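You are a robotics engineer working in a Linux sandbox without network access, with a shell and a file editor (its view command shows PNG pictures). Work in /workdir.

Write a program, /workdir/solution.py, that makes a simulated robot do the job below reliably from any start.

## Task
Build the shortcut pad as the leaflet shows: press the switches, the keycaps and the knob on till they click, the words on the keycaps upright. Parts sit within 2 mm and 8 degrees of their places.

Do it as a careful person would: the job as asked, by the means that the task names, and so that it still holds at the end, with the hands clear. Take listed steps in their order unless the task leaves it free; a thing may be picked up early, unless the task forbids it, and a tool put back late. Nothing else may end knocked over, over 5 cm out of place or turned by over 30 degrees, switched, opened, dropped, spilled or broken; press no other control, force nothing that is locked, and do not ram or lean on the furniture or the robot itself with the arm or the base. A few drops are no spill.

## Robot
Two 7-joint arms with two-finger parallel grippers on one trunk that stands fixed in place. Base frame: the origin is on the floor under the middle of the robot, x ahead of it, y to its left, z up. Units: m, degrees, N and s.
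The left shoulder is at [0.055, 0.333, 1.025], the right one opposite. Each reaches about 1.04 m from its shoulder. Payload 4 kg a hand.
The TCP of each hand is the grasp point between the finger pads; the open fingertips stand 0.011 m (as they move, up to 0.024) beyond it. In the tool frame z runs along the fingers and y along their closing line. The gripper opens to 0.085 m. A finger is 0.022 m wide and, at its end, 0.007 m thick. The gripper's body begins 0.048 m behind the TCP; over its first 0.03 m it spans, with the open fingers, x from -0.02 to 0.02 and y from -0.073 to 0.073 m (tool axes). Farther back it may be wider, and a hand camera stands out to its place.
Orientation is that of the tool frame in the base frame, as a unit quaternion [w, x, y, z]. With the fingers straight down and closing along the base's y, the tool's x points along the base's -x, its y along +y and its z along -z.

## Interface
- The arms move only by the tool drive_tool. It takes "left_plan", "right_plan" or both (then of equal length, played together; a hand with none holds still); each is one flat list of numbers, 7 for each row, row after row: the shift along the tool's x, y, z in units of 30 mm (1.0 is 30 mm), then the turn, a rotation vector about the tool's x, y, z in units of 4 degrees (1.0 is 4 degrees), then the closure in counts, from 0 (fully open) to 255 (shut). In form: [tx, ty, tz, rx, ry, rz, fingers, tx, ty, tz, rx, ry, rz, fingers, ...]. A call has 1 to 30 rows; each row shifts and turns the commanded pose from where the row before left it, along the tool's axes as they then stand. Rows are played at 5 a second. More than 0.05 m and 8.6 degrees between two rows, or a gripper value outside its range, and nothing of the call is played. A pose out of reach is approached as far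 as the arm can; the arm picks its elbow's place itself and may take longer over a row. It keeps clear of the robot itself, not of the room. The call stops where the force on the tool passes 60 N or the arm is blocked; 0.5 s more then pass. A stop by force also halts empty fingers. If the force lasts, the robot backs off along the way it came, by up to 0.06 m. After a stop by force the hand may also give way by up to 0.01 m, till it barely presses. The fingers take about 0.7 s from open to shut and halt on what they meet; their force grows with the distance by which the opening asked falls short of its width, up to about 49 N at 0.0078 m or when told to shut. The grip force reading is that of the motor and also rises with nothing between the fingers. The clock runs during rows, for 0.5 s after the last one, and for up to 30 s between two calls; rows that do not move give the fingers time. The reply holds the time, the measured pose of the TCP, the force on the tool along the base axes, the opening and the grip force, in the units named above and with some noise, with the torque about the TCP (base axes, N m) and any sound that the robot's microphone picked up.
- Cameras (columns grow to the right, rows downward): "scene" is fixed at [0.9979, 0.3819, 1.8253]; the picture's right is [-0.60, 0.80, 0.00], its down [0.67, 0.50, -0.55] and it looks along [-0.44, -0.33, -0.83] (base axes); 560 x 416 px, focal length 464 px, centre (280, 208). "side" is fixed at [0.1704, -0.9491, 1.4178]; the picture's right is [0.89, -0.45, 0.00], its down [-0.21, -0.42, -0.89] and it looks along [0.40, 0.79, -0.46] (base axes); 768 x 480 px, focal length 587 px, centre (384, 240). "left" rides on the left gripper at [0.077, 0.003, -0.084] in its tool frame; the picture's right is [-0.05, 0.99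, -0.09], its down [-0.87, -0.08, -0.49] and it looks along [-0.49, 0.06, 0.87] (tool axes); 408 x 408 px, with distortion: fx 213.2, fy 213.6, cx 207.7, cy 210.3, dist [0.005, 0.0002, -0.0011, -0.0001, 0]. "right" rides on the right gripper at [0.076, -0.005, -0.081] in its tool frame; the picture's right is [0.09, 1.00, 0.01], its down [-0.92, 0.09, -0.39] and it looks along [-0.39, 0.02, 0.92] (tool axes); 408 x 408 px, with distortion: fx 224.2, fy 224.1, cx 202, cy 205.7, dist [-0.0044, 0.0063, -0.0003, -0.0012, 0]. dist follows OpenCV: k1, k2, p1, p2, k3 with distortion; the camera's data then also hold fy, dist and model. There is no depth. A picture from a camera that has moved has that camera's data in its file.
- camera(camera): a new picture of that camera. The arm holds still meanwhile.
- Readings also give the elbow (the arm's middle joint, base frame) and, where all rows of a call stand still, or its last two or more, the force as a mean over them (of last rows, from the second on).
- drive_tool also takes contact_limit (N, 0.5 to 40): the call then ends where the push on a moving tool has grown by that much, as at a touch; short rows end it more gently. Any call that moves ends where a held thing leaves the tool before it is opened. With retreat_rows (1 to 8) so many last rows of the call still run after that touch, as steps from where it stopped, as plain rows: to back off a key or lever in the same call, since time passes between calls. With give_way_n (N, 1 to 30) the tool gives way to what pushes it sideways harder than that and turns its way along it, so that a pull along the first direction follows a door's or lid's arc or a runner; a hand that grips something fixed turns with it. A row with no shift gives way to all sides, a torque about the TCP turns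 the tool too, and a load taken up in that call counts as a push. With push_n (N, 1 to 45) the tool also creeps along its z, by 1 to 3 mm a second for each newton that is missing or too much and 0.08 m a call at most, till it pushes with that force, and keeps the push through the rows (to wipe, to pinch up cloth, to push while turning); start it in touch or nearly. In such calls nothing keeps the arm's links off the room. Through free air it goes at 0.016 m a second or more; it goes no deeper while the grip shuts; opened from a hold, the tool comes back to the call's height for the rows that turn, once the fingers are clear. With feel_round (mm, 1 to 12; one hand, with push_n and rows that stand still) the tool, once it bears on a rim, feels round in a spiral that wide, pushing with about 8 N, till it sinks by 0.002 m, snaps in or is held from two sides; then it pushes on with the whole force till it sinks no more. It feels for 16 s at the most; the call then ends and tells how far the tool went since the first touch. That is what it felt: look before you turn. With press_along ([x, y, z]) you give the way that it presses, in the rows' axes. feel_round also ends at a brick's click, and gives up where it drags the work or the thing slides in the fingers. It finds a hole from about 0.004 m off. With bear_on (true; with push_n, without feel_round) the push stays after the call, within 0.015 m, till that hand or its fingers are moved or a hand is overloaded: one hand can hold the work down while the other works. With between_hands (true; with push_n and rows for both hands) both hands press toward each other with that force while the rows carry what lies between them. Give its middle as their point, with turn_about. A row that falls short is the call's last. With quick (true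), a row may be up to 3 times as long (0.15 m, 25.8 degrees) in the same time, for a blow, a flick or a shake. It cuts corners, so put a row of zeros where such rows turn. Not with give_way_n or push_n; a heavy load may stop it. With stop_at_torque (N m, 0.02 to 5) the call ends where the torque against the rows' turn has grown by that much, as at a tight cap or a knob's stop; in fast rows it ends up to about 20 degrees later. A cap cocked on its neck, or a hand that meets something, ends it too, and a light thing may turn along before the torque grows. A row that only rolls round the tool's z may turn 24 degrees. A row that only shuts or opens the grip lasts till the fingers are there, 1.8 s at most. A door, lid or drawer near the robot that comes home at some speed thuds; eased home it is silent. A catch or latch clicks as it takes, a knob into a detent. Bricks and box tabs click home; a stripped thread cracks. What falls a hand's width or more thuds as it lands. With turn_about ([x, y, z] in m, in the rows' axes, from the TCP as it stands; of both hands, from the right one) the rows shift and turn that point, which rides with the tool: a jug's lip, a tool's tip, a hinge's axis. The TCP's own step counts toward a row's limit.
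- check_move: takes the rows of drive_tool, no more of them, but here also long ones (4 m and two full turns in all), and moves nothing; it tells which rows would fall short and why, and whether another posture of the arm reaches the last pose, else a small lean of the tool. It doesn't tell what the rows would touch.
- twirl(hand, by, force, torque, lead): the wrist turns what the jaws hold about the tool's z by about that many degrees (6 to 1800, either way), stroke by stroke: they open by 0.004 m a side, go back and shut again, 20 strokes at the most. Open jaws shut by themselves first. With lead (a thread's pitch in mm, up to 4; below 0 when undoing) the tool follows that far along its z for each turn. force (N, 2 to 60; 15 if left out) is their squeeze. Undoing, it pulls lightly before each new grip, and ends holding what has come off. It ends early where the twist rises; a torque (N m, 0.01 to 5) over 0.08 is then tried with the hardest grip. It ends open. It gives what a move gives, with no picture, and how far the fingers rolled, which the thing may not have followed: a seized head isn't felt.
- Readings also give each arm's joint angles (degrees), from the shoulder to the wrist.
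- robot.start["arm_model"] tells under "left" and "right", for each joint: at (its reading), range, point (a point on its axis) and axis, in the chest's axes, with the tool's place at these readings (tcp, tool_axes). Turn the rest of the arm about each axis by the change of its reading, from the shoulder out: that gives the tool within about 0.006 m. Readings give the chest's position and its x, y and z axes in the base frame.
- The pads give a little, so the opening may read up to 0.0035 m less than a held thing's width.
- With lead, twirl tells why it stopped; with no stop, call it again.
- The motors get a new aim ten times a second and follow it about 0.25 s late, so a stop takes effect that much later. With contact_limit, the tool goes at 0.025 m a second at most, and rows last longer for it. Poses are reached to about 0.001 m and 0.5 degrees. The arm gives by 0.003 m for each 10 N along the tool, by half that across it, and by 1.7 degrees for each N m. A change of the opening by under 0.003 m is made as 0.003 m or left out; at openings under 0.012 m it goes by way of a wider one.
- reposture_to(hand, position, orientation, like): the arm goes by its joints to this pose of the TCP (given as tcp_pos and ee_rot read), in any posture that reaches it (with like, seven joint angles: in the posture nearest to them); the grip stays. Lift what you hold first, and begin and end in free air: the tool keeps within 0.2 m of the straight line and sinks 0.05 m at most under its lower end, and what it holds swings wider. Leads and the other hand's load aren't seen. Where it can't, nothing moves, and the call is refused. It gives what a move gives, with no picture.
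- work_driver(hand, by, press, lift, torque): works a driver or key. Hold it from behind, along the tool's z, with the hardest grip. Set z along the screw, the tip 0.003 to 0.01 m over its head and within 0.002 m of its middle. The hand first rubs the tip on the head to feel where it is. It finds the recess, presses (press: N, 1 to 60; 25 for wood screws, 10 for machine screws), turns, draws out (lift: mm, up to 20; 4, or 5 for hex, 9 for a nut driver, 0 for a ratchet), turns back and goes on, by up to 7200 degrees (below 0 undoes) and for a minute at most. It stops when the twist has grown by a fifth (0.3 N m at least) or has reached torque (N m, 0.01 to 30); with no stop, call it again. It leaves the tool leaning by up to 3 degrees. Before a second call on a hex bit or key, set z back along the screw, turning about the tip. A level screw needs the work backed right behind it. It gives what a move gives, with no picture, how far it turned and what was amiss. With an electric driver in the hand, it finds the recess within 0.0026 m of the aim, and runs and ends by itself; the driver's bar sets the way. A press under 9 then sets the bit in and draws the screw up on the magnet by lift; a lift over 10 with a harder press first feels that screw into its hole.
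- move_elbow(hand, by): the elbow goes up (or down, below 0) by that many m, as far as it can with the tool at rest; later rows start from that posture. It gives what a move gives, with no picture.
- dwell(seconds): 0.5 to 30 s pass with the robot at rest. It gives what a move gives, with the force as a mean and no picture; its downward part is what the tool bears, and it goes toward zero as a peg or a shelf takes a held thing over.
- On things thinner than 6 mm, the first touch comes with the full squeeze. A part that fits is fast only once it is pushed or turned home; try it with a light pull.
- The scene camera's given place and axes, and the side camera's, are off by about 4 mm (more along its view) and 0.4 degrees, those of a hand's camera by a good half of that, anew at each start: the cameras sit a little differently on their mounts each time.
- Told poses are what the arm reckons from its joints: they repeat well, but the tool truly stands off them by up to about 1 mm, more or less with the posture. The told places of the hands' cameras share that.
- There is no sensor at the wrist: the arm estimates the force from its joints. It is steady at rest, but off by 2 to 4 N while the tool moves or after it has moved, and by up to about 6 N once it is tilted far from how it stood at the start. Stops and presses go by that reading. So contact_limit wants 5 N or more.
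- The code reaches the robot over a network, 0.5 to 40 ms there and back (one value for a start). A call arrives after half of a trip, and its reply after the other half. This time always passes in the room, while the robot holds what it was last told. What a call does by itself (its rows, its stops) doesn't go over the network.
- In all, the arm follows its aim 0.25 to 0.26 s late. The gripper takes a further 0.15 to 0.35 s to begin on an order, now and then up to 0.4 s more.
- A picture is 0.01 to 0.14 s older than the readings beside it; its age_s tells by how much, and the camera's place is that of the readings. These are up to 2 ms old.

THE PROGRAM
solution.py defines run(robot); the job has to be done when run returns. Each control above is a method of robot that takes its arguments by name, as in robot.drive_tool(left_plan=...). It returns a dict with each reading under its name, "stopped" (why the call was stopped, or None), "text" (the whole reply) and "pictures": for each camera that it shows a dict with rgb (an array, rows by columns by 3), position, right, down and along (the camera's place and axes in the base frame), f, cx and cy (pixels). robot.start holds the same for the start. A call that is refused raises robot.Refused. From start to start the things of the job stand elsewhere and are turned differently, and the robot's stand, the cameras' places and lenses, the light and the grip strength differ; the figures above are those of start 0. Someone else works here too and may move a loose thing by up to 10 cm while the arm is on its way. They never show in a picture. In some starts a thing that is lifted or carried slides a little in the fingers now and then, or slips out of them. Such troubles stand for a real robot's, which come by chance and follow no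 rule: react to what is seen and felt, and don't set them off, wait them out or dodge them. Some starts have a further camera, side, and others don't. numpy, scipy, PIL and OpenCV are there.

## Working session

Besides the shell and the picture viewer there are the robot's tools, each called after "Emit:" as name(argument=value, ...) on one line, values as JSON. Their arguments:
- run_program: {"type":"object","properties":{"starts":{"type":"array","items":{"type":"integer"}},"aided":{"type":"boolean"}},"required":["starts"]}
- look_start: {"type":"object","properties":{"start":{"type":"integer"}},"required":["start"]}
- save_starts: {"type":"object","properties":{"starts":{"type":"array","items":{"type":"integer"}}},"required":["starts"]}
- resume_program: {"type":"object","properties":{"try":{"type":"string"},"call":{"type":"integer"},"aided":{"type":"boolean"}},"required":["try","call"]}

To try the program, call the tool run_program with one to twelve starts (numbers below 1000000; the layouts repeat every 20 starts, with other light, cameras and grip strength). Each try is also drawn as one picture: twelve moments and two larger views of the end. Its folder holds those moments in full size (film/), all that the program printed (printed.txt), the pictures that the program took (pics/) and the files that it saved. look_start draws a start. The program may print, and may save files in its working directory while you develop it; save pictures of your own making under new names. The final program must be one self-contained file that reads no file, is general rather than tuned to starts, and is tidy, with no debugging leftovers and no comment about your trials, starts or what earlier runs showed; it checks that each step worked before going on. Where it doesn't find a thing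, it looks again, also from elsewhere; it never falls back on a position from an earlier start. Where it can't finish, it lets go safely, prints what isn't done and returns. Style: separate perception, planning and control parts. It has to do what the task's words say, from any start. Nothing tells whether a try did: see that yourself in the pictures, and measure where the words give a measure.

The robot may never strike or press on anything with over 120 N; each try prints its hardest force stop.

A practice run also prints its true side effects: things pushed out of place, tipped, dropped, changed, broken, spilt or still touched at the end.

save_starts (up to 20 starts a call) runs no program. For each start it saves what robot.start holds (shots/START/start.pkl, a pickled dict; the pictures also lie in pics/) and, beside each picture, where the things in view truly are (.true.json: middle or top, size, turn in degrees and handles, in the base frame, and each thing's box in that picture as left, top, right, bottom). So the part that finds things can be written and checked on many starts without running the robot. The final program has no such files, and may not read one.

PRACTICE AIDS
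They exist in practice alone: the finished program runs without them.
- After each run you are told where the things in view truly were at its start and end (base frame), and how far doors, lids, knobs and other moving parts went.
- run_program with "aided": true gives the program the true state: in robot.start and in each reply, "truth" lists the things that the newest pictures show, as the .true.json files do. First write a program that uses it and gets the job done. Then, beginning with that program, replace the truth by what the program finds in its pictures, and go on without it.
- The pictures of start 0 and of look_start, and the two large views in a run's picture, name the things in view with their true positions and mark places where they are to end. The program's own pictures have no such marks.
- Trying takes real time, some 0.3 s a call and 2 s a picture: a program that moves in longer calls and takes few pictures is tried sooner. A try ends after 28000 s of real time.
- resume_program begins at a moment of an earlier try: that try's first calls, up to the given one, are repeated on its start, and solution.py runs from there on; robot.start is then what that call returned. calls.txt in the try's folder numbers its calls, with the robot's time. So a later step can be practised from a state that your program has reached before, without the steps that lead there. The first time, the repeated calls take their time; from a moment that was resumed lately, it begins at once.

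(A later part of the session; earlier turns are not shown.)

View /workdir/pics/m0.png

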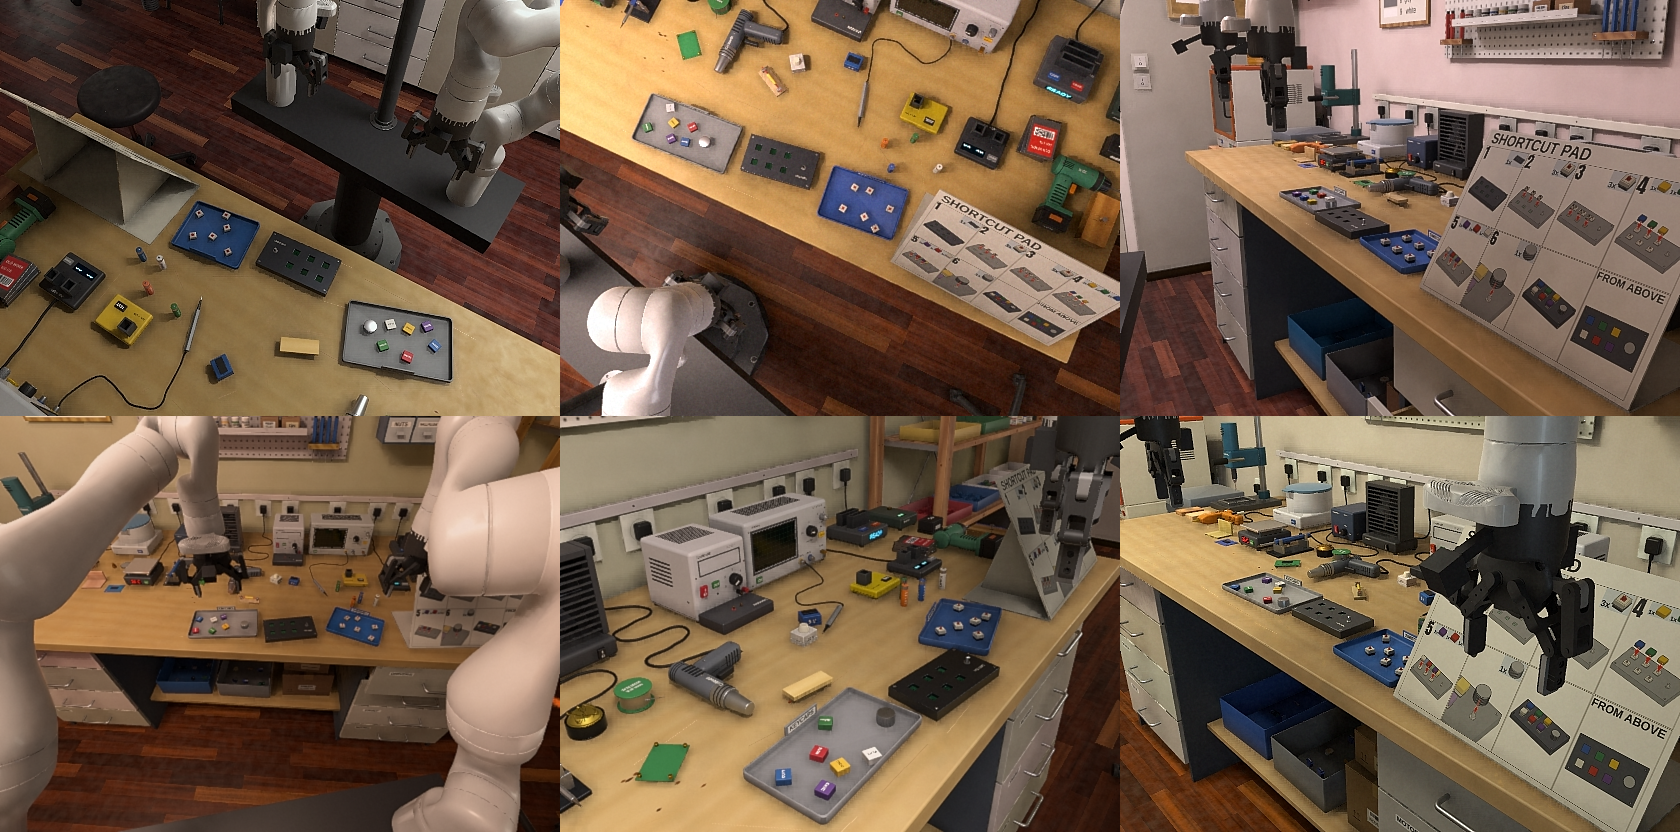

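View /workdir/pics/m6.png

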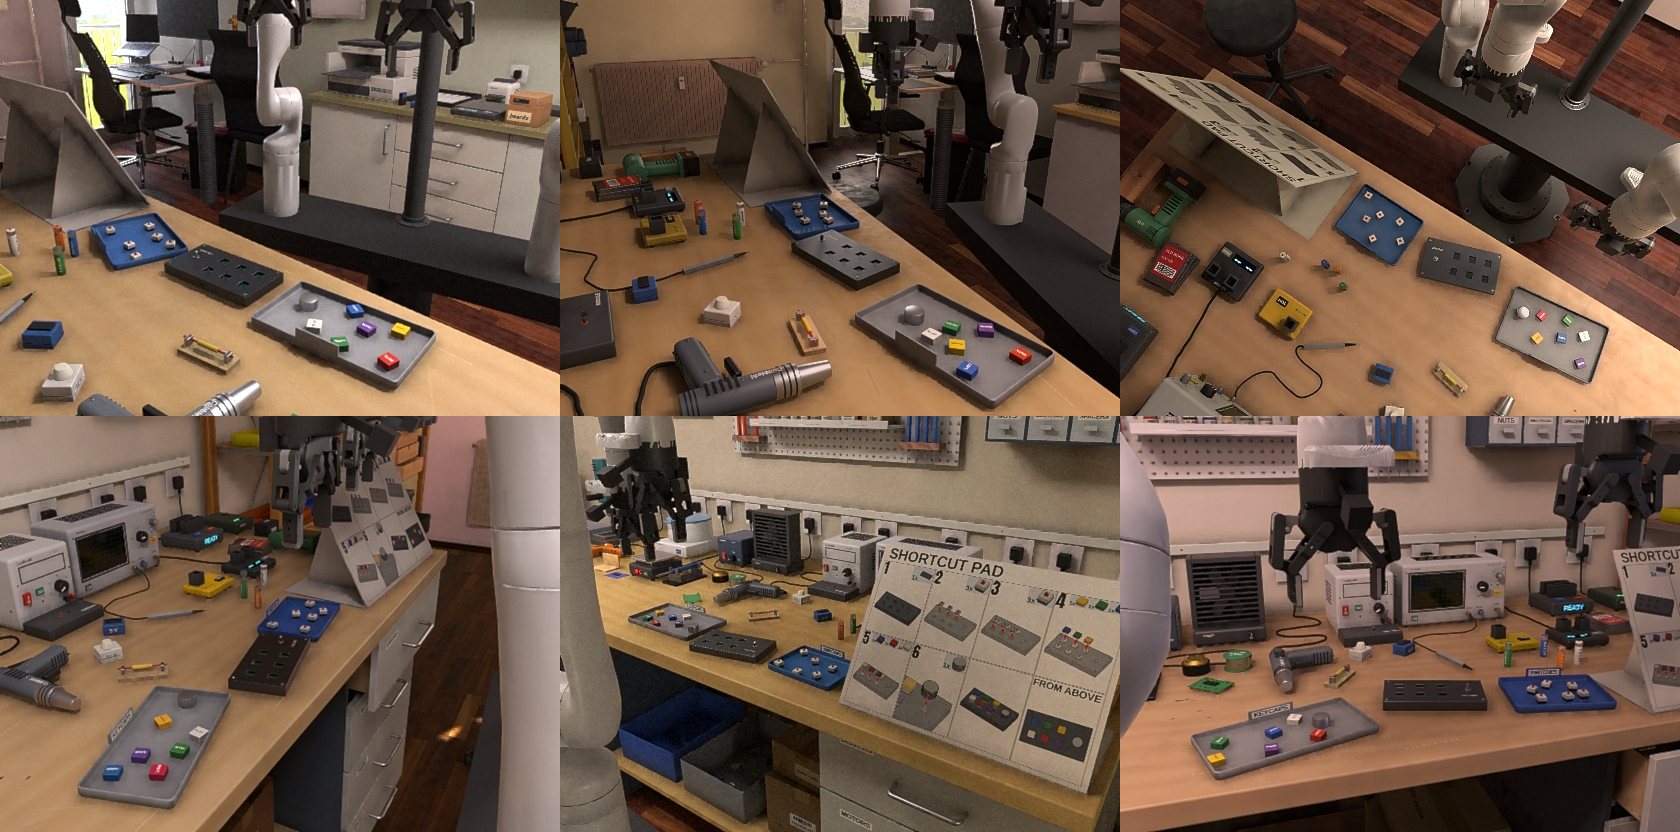

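View /workdir/pics/m12.png

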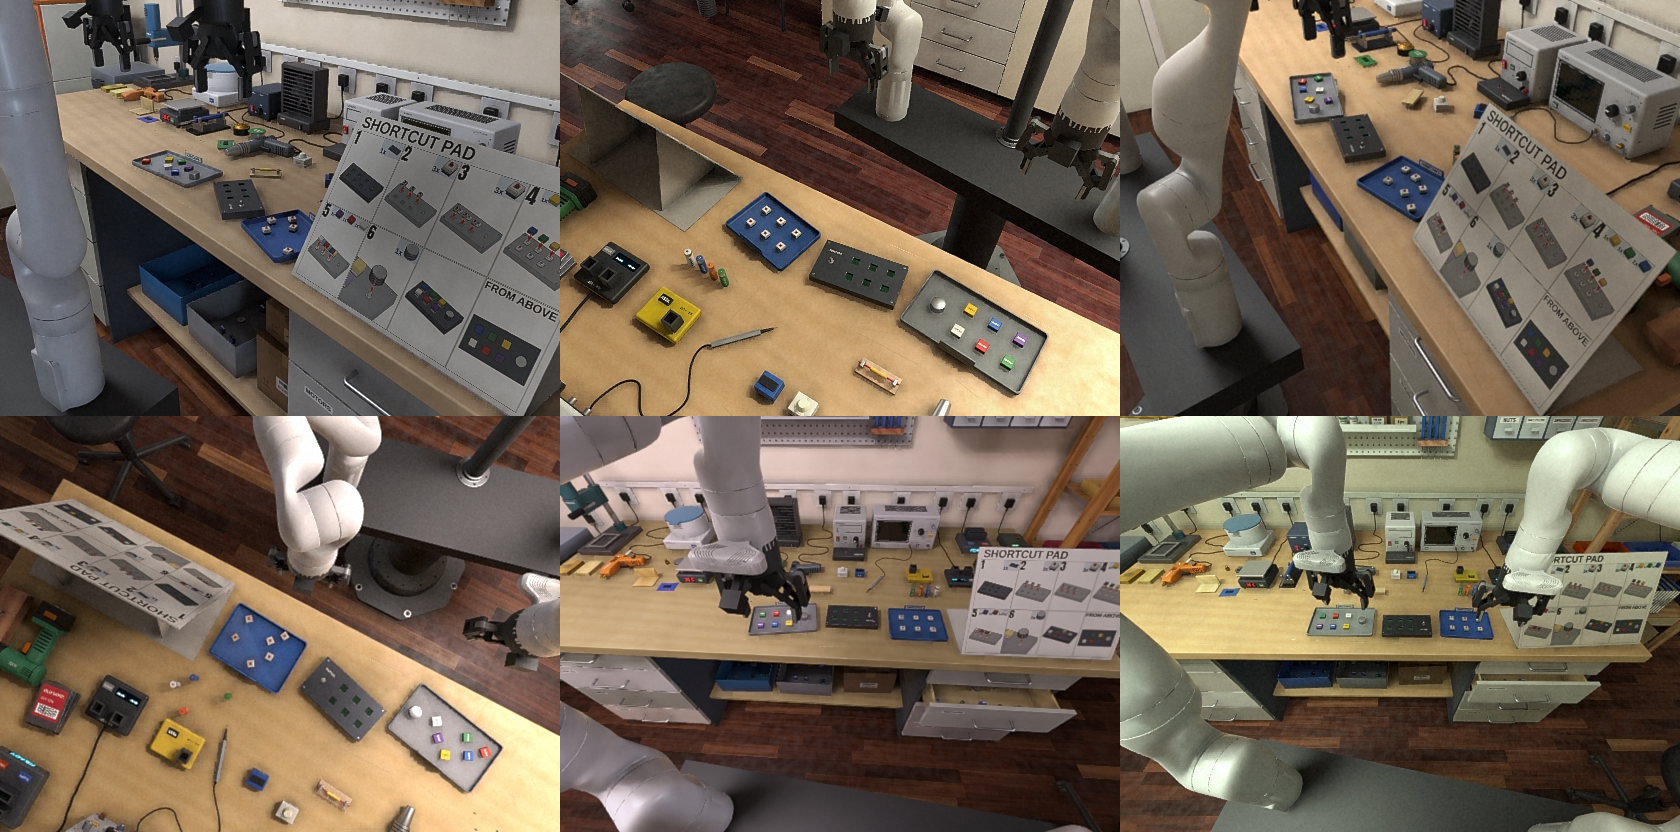

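```bash
cd /workdir; python3 - <<'E'
import pickle, json, cv2, numpy as np, os
ims=[cv2.imread(f'shots/{s}/pics/000_side.png') for s in range(20)]
print([i.shape for i in ims])
ims=[cv2.resize(i,(384,240),interpolation=cv2.INTER_AREA) for i in ims]
cv2.imwrite('pics/ms.png',np.vstack([np.hstack(ims[k:k+5]) for k in range(0,20,5)]))
for s in (5,16):
  for c in ('scene','side','left','right'):
    for x in json.load(open(f'shots/{s}/pics/000_{c}.true.json'))['things']:
        if 'leaf' in x['name']: print(s,c,x)
E
```

```text
[(480, 768, 3), (480, 768, 3), (480, 768, 3), (480, 768, 3), (480, 768, 3), (480, 768, 3), (480, 768, 3), (480, 768, 3), (480, 768, 3), (480, 768, 3), (480, 768, 3), (480, 768, 3), (480, 768, 3), (480, 768, 3), (480, 768, 3), (480, 768, 3), (480, 768, 3), (480, 768, 3), (480, 768, 3), (480, 768, 3)]
5 scene {'name': 'shortcut pad leaflet', 'centre': [0.719, -0.407, 0.996], 'size': [0.439, 0.201, 0.277], 'yaw': -86.0, 'tilt': 0, 'foot_top_z': [0.857, 1.134], 'box': [273, 109, 560, 416]}
5 side {'name': 'shortcut pad leaflet', 'centre': [0.719, -0.407, 0.996], 'size': [0.439, 0.201, 0.277], 'yaw': -86.0, 'tilt': 0, 'foot_top_z': [0.857, 1.134], 'box': [439, 109, 635, 283]}
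5 left {'name': 'shortcut pad leaflet', 'centre': [0.719, -0.407, 0.996], 'size': [0.439, 0.201, 0.277], 'yaw': -86.0, 'tilt': 0, 'foot_top_z': [0.857, 1.134], 'box': [-6, 305, 9, 335]}
5 right {'name': 'shortcut pad leaflet', 'centre': [0.719, -0.407, 0.996], 'size': [0.439, 0.201, 0.277], 'yaw': -86.0, 'tilt': 0, 'foot_top_z': [0.857, 1.134], 'box': [182, 201, 419, 412]}
16 scene {'name': 'shortcut pad leaflet', 'centre': [0.66, -0.488, 0.995], 'size': [0.438, 0.201, 0.277], 'yaw': -84.0, 'tilt': 0, 'foot_top_z': [0.856, 1.133], 'box': [386, 131, 560, 244]}
16 side {'name': 'shortcut pad leaflet', 'centre': [0.66, -0.488, 0.995], 'size': [0.438, 0.201, 0.277], 'yaw': -84.0, 'tilt': 0, 'foot_top_z': [0.856, 1.133], 'box': [516, 87, 716, 286]}
16 left {'name': 'shortcut pad leaflet', 'centre': [0.66, -0.488, 0.995], 'size': [0.438, 0.201, 0.277], 'yaw': -84.0, 'tilt': 0, 'foot_top_z': [0.856, 1.133], 'box': [-6, 229, 43, 296]}
16 right {'name': 'shortcut pad leaflet', 'centre': [0.66, -0.488, 0.995], 'size': [0.438, 0.201, 0.277], 'yaw': -84.0, 'tilt': 0, 'foot_top_z': [0.856, 1.133], 'box': [120, 232, 397, 422]}
```

View /workdir/pics/ms.png

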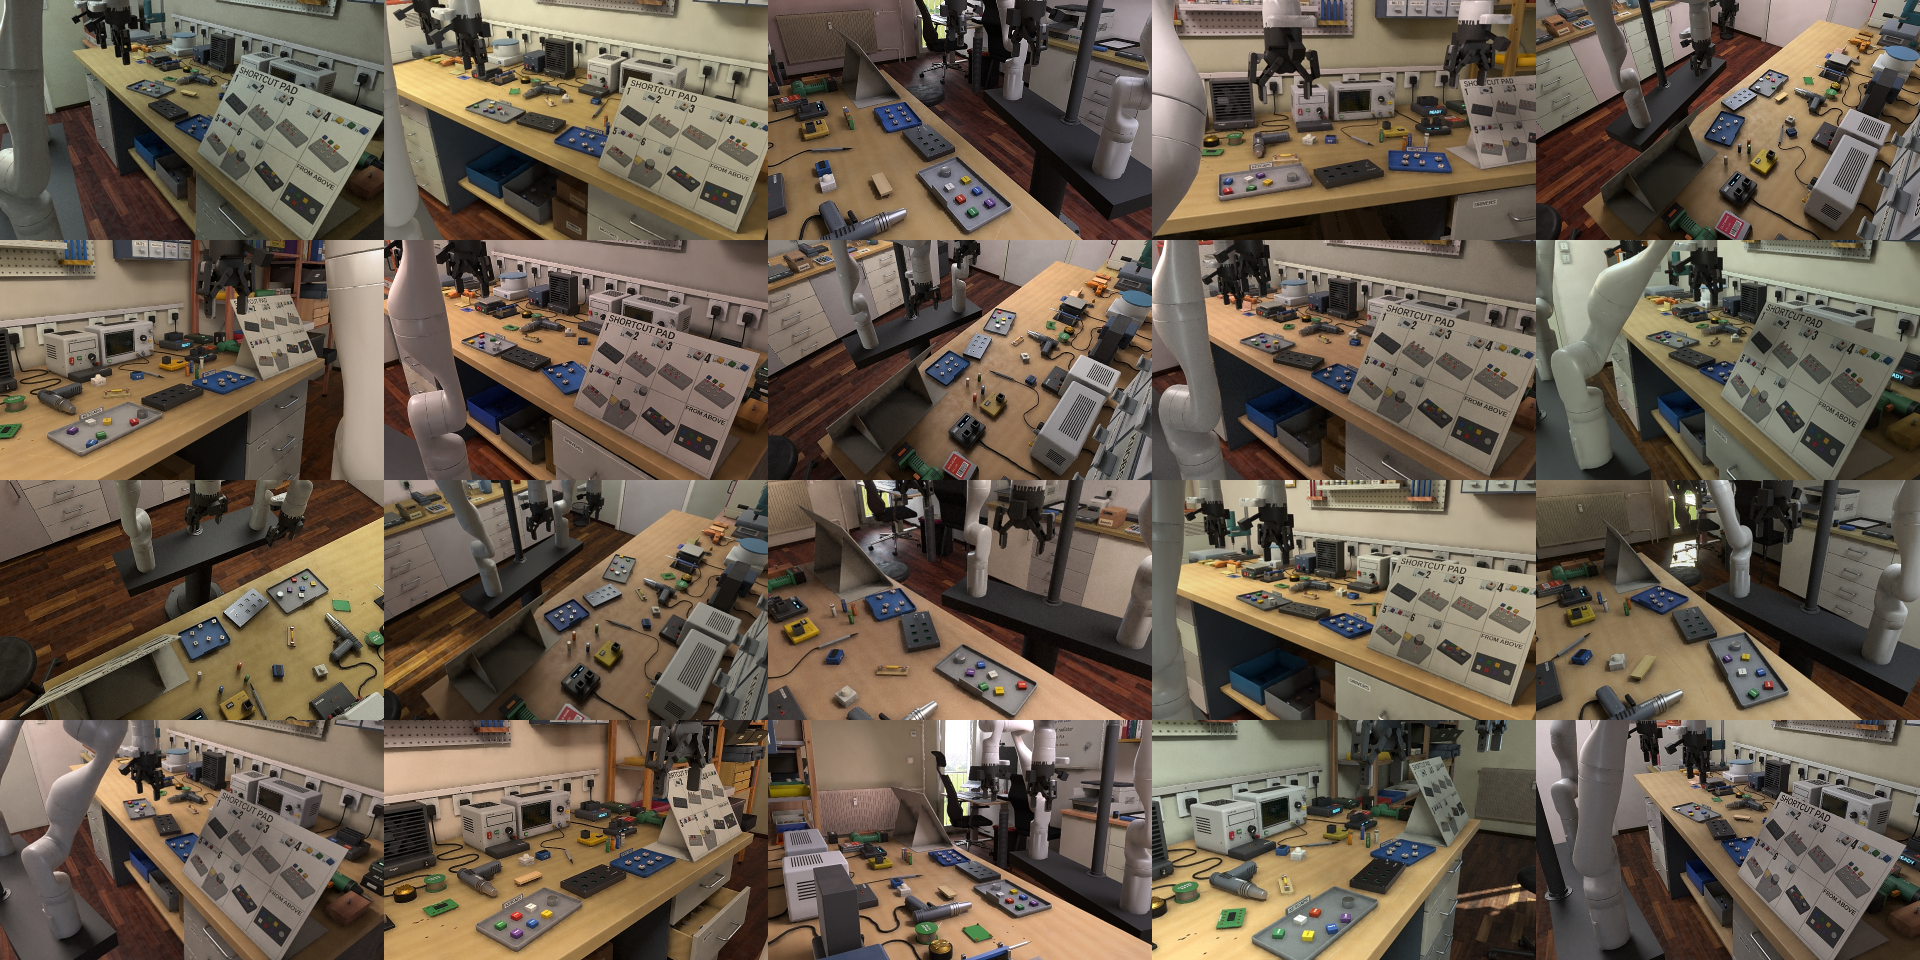

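Emit:
look_start(start=17)

```text
time: 0.0
left_tcp_pos: [0.4069, 0.2148, 1.1194]
left_ee_rot: [0.001, 0.002, 1.0, 0.0]
left_ft_force: [0.0, 0.0, 0.0]
left_torque: [0.0, 0.0, 0.0]
left_opening: 0.0851
left_grasp_force: 0.0
left_joint angles: [0.1, 8.0, -21.3, 84.9, 2.9, 87.5, 158.8]
left_elbow: [0.1159, 0.3359, 1.4421]
right_tcp_pos: [0.4348, -0.1499, 1.1031]
right_ee_rot: [0.0, 0.0, 1.0, 0.0]
right_ft_force: [0.0, 0.0, 0.0]
right_torque: [0.0, 0.0, 0.0]
right_opening: 0.0851
right_grasp_force: 0.0
right_joint angles: [-4.2, 18.6, -42.7, 78.6, 12.5, 87.5, 142.5]
right_elbow: [0.1899, -0.3458, 1.425]
chest position: [-0.0001, -0.0001, 1.0247]
chest axes: [[1.0, 0.0001, 0.0], [-0.0001, 1.0, 0.0], [0.0, 0.0, 1.0]]
head pan, tilt: [10.6, 48.1]
pictures: runs/002_start17/pics/000_scene.png, runs/002_start17/pics/000_right.png, runs/002_start17/pics/000_left.png, runs/002_start17/pics/000_side.png
```

```bash
cd /workdir; ls . runs runs/*; python3 - <<'E'
import cv2, numpy as np
out=[]
for s,(x0,y0,x1,y1) in {0:(380,120,768,480),1:(400,140,768,440),6:(360,130,730,480),13:(370,140,768,440)}.items():
    im=cv2.imread(f'shots/{s}/pics/000_side.png')[y0:y1,x0:x1]
    out.append(cv2.resize(im,(900,780),interpolation=cv2.INTER_CUBIC))
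cv2.imwrite('pics/leaf.png',np.vstack([np.hstack(out[:2]),np.hstack(out[2:])]))
E
```

```text
.:
pics
runs
shots
start0

runs:
002_start17

runs/002_start17:
pics
```

View /workdir/pics/leaf.png

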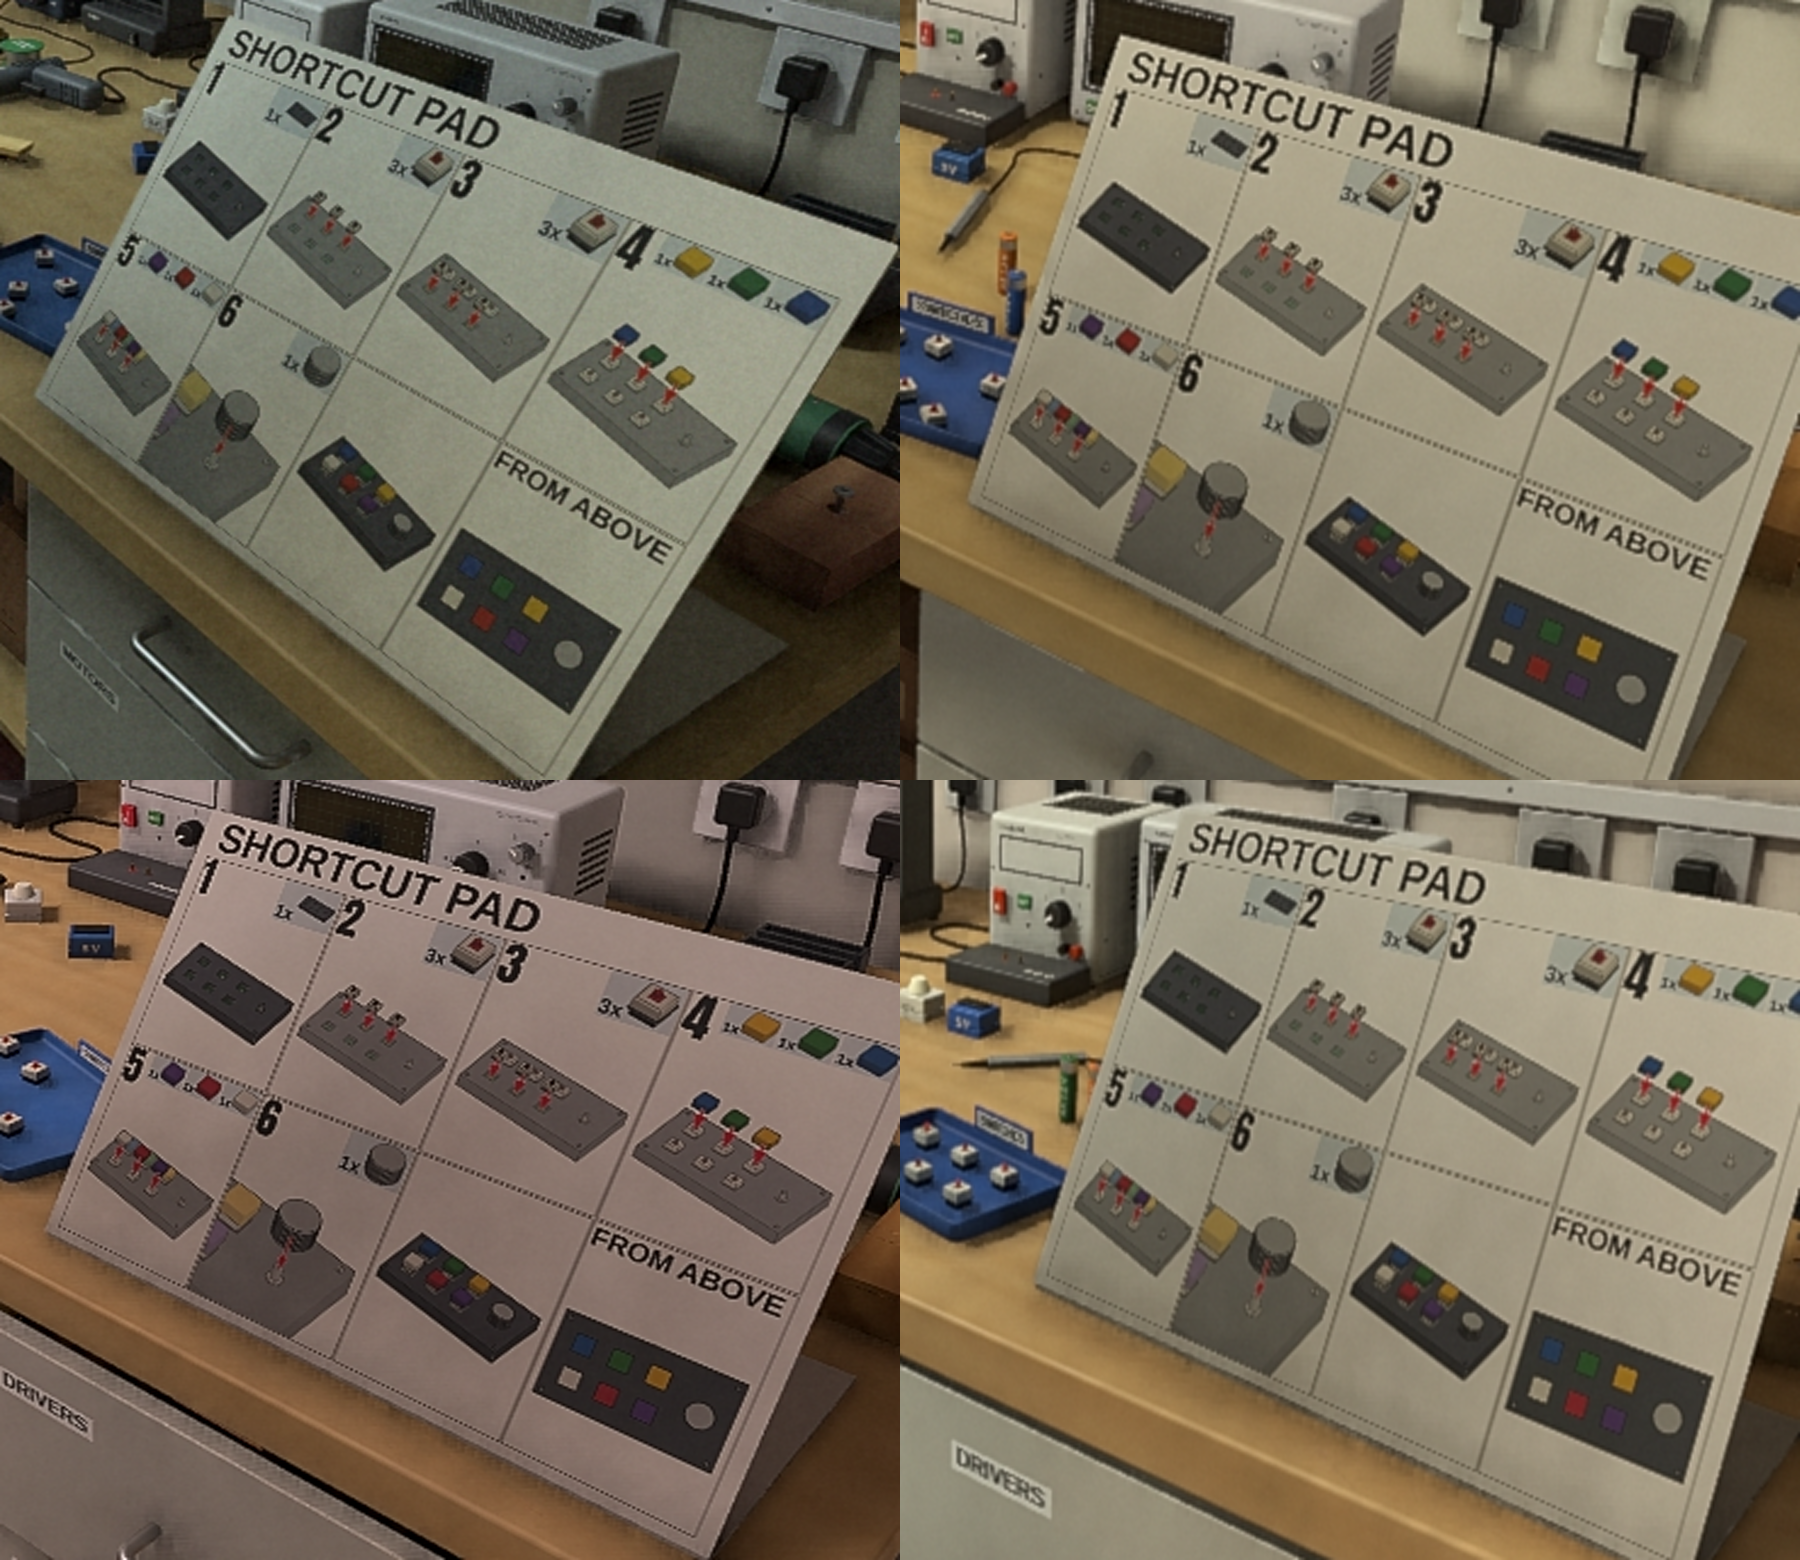

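```bash
cd /workdir; python3 - <<'E'
import cv2, numpy as np, pickle
ims=[]
for s in range(20):
    ims.append(np.hstack([cv2.imread(f'shots/{s}/pics/000_left.png'),cv2.imread(f'shots/{s}/pics/000_right.png')]))
    d=pickle.load(open(f'shots/{s}/start.pkl','rb'))
    out=[]
    for h in ('left','right'):
        p=d['pictures'][h]
        from scipy.spatial.transform import Rotation as R
        q=d[h+'_ee_rot']; Rt=R.from_quat([q[1],q[2],q[3],q[0]]).as_matrix()
        out.append((np.round(Rt.T@(p['position']-d[h+'_tcp_pos']),3).tolist(),np.round(Rt.T@p['along'],2).tolist(),np.round(Rt.T@p['right'],2).tolist(),p['f'],p['rgb'].shape[:2]))
    print(s,*out, d['left_ee_rot'],d['right_ee_rot'])
cv2.imwrite('pics/h.png',np.vstack([np.hstack(ims[k:k+2]) for k in range(0,8,2)]))
E
```

```text
0 ([0.078, 0.004, -0.083], [-0.49, 0.06, 0.87], [-0.04, 0.99, -0.09], 213.2, (408, 408)) ([0.076, -0.007, -0.079], [-0.39, 0.02, 0.92], [0.09, 1.0, 0.01], 224.2, (408, 408)) [0.002, 0.0, 1.0, 0.0] [0.0, 0.0, 1.0, 0.0]
1 ([0.079, 0.002, -0.082], [-0.42, 0.04, 0.91], [-0.05, 1.0, -0.07], 237.6, (408, 408)) ([0.078, -0.006, -0.084], [-0.46, 0.04, 0.89], [-0.0, 1.0, -0.05], 235.6, (408, 408)) [-0.001, 0.0, 1.0, 0.001] [-0.001, -0.001, 1.0, 0.0]
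2 ([0.085, 0.004, -0.085], [-0.4, 0.05, 0.92], [0.08, 1.0, -0.02], 197.1, (408, 408)) ([0.076, -0.006, -0.08], [-0.37, -0.0, 0.93], [-0.08, 1.0, -0.03], 242.5, (408, 408)) [0.002, 0.002, 1.0, 0.0] [0.0, 0.0, 1.0, 0.0]
3 ([0.079, -0.002, -0.084], [-0.35, -0.04, 0.94], [-0.02, 1.0, 0.03], 210.8, (408, 408)) ([0.079, 0.001, -0.08], [-0.4, 0.04, 0.92], [0.03, 1.0, -0.03], 225.0, (408, 408)) [0.001, 0.0, 1.0, 0.0] [0.001, 0.0, 1.0, 0.0]
4 ([0.082, 0.005, -0.085], [-0.36, 0.06, 0.93], [-0.05, 1.0, -0.08], 232.0, (408, 408)) ([0.084, 0.001, -0.083], [-0.45, -0.0, 0.9], [0.02, 1.0, 0.01], 211.8, (408, 408)) [0.0, 0.0, 1.0, 0.0] [0.001, 0.001, 1.0, 0.0]
5 ([0.083, -0.004, -0.085], [-0.39, 0.05, 0.92], [0.05, 1.0, -0.03], 240.8, (408, 408)) ([0.079, 0.005, -0.079], [-0.44, -0.03, 0.9], [-0.1, 0.99, -0.02], 209.9, (408, 408)) [0.0, 0.0, 1.0, 0.0] [0.001, 0.0, 1.0, 0.0]
6 ([0.082, -0.001, -0.083], [-0.5, -0.02, 0.86], [-0.01, 1.0, 0.01], 243.0, (408, 408)) ([0.075, -0.007, -0.083], [-0.46, -0.05, 0.89], [-0.03, 1.0, 0.04], 222.2, (408, 408)) [0.0, -0.001, 1.0, 0.0] [0.0, -0.001, 1.0, 0.0]
7 ([0.078, 0.005, -0.083], [-0.45, 0.03, 0.89], [0.1, 0.99, 0.02], 226.3, (408, 408)) ([0.076, 0.003, -0.081], [-0.43, 0.03, 0.9], [0.05, 1.0, -0.01], 240.3, (408, 408)) [-0.001, 0.001, 1.0, 0.0] [0.001, 0.001, 1.0, 0.0]
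8 ([0.083, 0.006, -0.086], [-0.47, 0.01, 0.88], [-0.03, 1.0, -0.03], 264.3, (408, 408)) ([0.08, 0.003, -0.083], [-0.48, -0.02, 0.87], [-0.03, 1.0, 0.01], 250.1, (408, 408)) [0.0, 0.001, 1.0, 0.0] [0.0, 0.002, 1.0, 0.0]
9 ([0.075, -0.001, -0.08], [-0.47, 0.02, 0.88], [-0.05, 1.0, -0.05], 242.7, (408, 408)) ([0.082, 0.002, -0.078], [-0.49, -0.04, 0.87], [0.03, 1.0, 0.06], 224.3, (408, 408)) [0.0, 0.001, 1.0, -0.001] [0.0, 0.0, 1.0, 0.001]
10 ([0.078, -0.005, -0.083], [-0.4, 0.06, 0.92], [0.1, 0.99, -0.03], 223.6, (408, 408)) ([0.076, -0.001, -0.083], [-0.38, -0.04, 0.93], [-0.1, 1.0, -0.0], 190.6, (408, 408)) [0.0, -0.001, 1.0, -0.001] [-0.001, -0.001, 1.0, -0.001]
11 ([0.08, 0.005, -0.081], [-0.45, -0.05, 0.89], [-0.06, 1.0, 0.03], 193.5, (408, 408)) ([0.083, 0.001, -0.083], [-0.5, -0.06, 0.86], [-0.05, 1.0, 0.04], 223.8, (408, 408)) [0.002, 0.002, 1.0, 0.0] [0.001, 0.001, 1.0, 0.0]
12 ([0.079, 0.006, -0.084], [-0.37, -0.05, 0.93], [-0.02, 1.0, 0.04], 259.9, (408, 408)) ([0.077, 0.004, -0.081], [-0.5, -0.06, 0.87], [0.02, 1.0, 0.07], 215.7, (408, 408)) [0.001, 0.0, 1.0, 0.0] [0.0, 0.0, 1.0, 0.0]
13 ([0.08, 0.002, -0.082], [-0.42, -0.0, 0.91], [-0.01, 1.0, -0.0], 221.4, (408, 408)) ([0.083, -0.007, -0.081], [-0.51, -0.03, 0.86], [-0.06, 1.0, 0.0], 202.7, (408, 408)) [0.0, 0.0, 1.0, 0.0] [-0.001, 0.0, 1.0, 0.002]
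14 ([0.076, 0.002, -0.081], [-0.45, 0.01, 0.9], [0.05, 1.0, 0.01], 194.6, (408, 408)) ([0.083, -0.007, -0.082], [-0.5, -0.01, 0.87], [0.07, 1.0, 0.05], 212.2, (408, 408)) [0.0, 0.001, 1.0, 0.0] [0.0, 0.0, 1.0, 0.0]
15 ([0.083, -0.001, -0.081], [-0.47, 0.04, 0.88], [-0.07, 0.99, -0.08], 228.8, (408, 408)) ([0.078, -0.006, -0.085], [-0.44, 0.06, 0.9], [0.08, 1.0, -0.03], 222.0, (408, 408)) [-0.002, 0.001, 1.0, 0.0] [0.001, 0.0, 1.0, 0.0]
16 ([0.077, 0.007, -0.084], [-0.47, 0.03, 0.88], [0.03, 1.0, -0.01], 201.7, (408, 408)) ([0.084, -0.007, -0.083], [-0.47, 0.03, 0.88], [-0.06, 1.0, -0.07], 210.8, (408, 408)) [0.001, 0.001, 1.0, 0.0] [0.0, 0.0, 1.0, 0.0]
17 ([0.076, -0.003, -0.082], [-0.37, -0.05, 0.93], [0.07, 0.99, 0.08], 225.1, (408, 408)) ([0.078, -0.0, -0.082], [-0.49, 0.06, 0.87], [0.03, 1.0, -0.05], 203.9, (408, 408)) [0.001, 0.002, 1.0, 0.0] [0.0, 0.0, 1.0, 0.0]
18 ([0.079, 0.004, -0.081], [-0.49, -0.04, 0.87], [-0.1, 0.99, -0.01], 228.7, (408, 408)) ([0.075, 0.004, -0.081], [-0.37, -0.03, 0.93], [-0.01, 1.0, 0.03], 184.8, (408, 408)) [0.0, 0.0, 1.0, 0.0] [0.0, -0.001, 1.0, 0.0]
19 ([0.076, 0.001, -0.081], [-0.36, -0.05, 0.93], [-0.06, 1.0, 0.03], 236.1, (408, 408)) ([0.083, -0.001, -0.085], [-0.43, 0.03, 0.9], [-0.03, 1.0, -0.05], 244.1, (408, 408)) [0.0, 0.0, 1.0, 0.0] [0.001, 0.0, 1.0, 0.0]
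```

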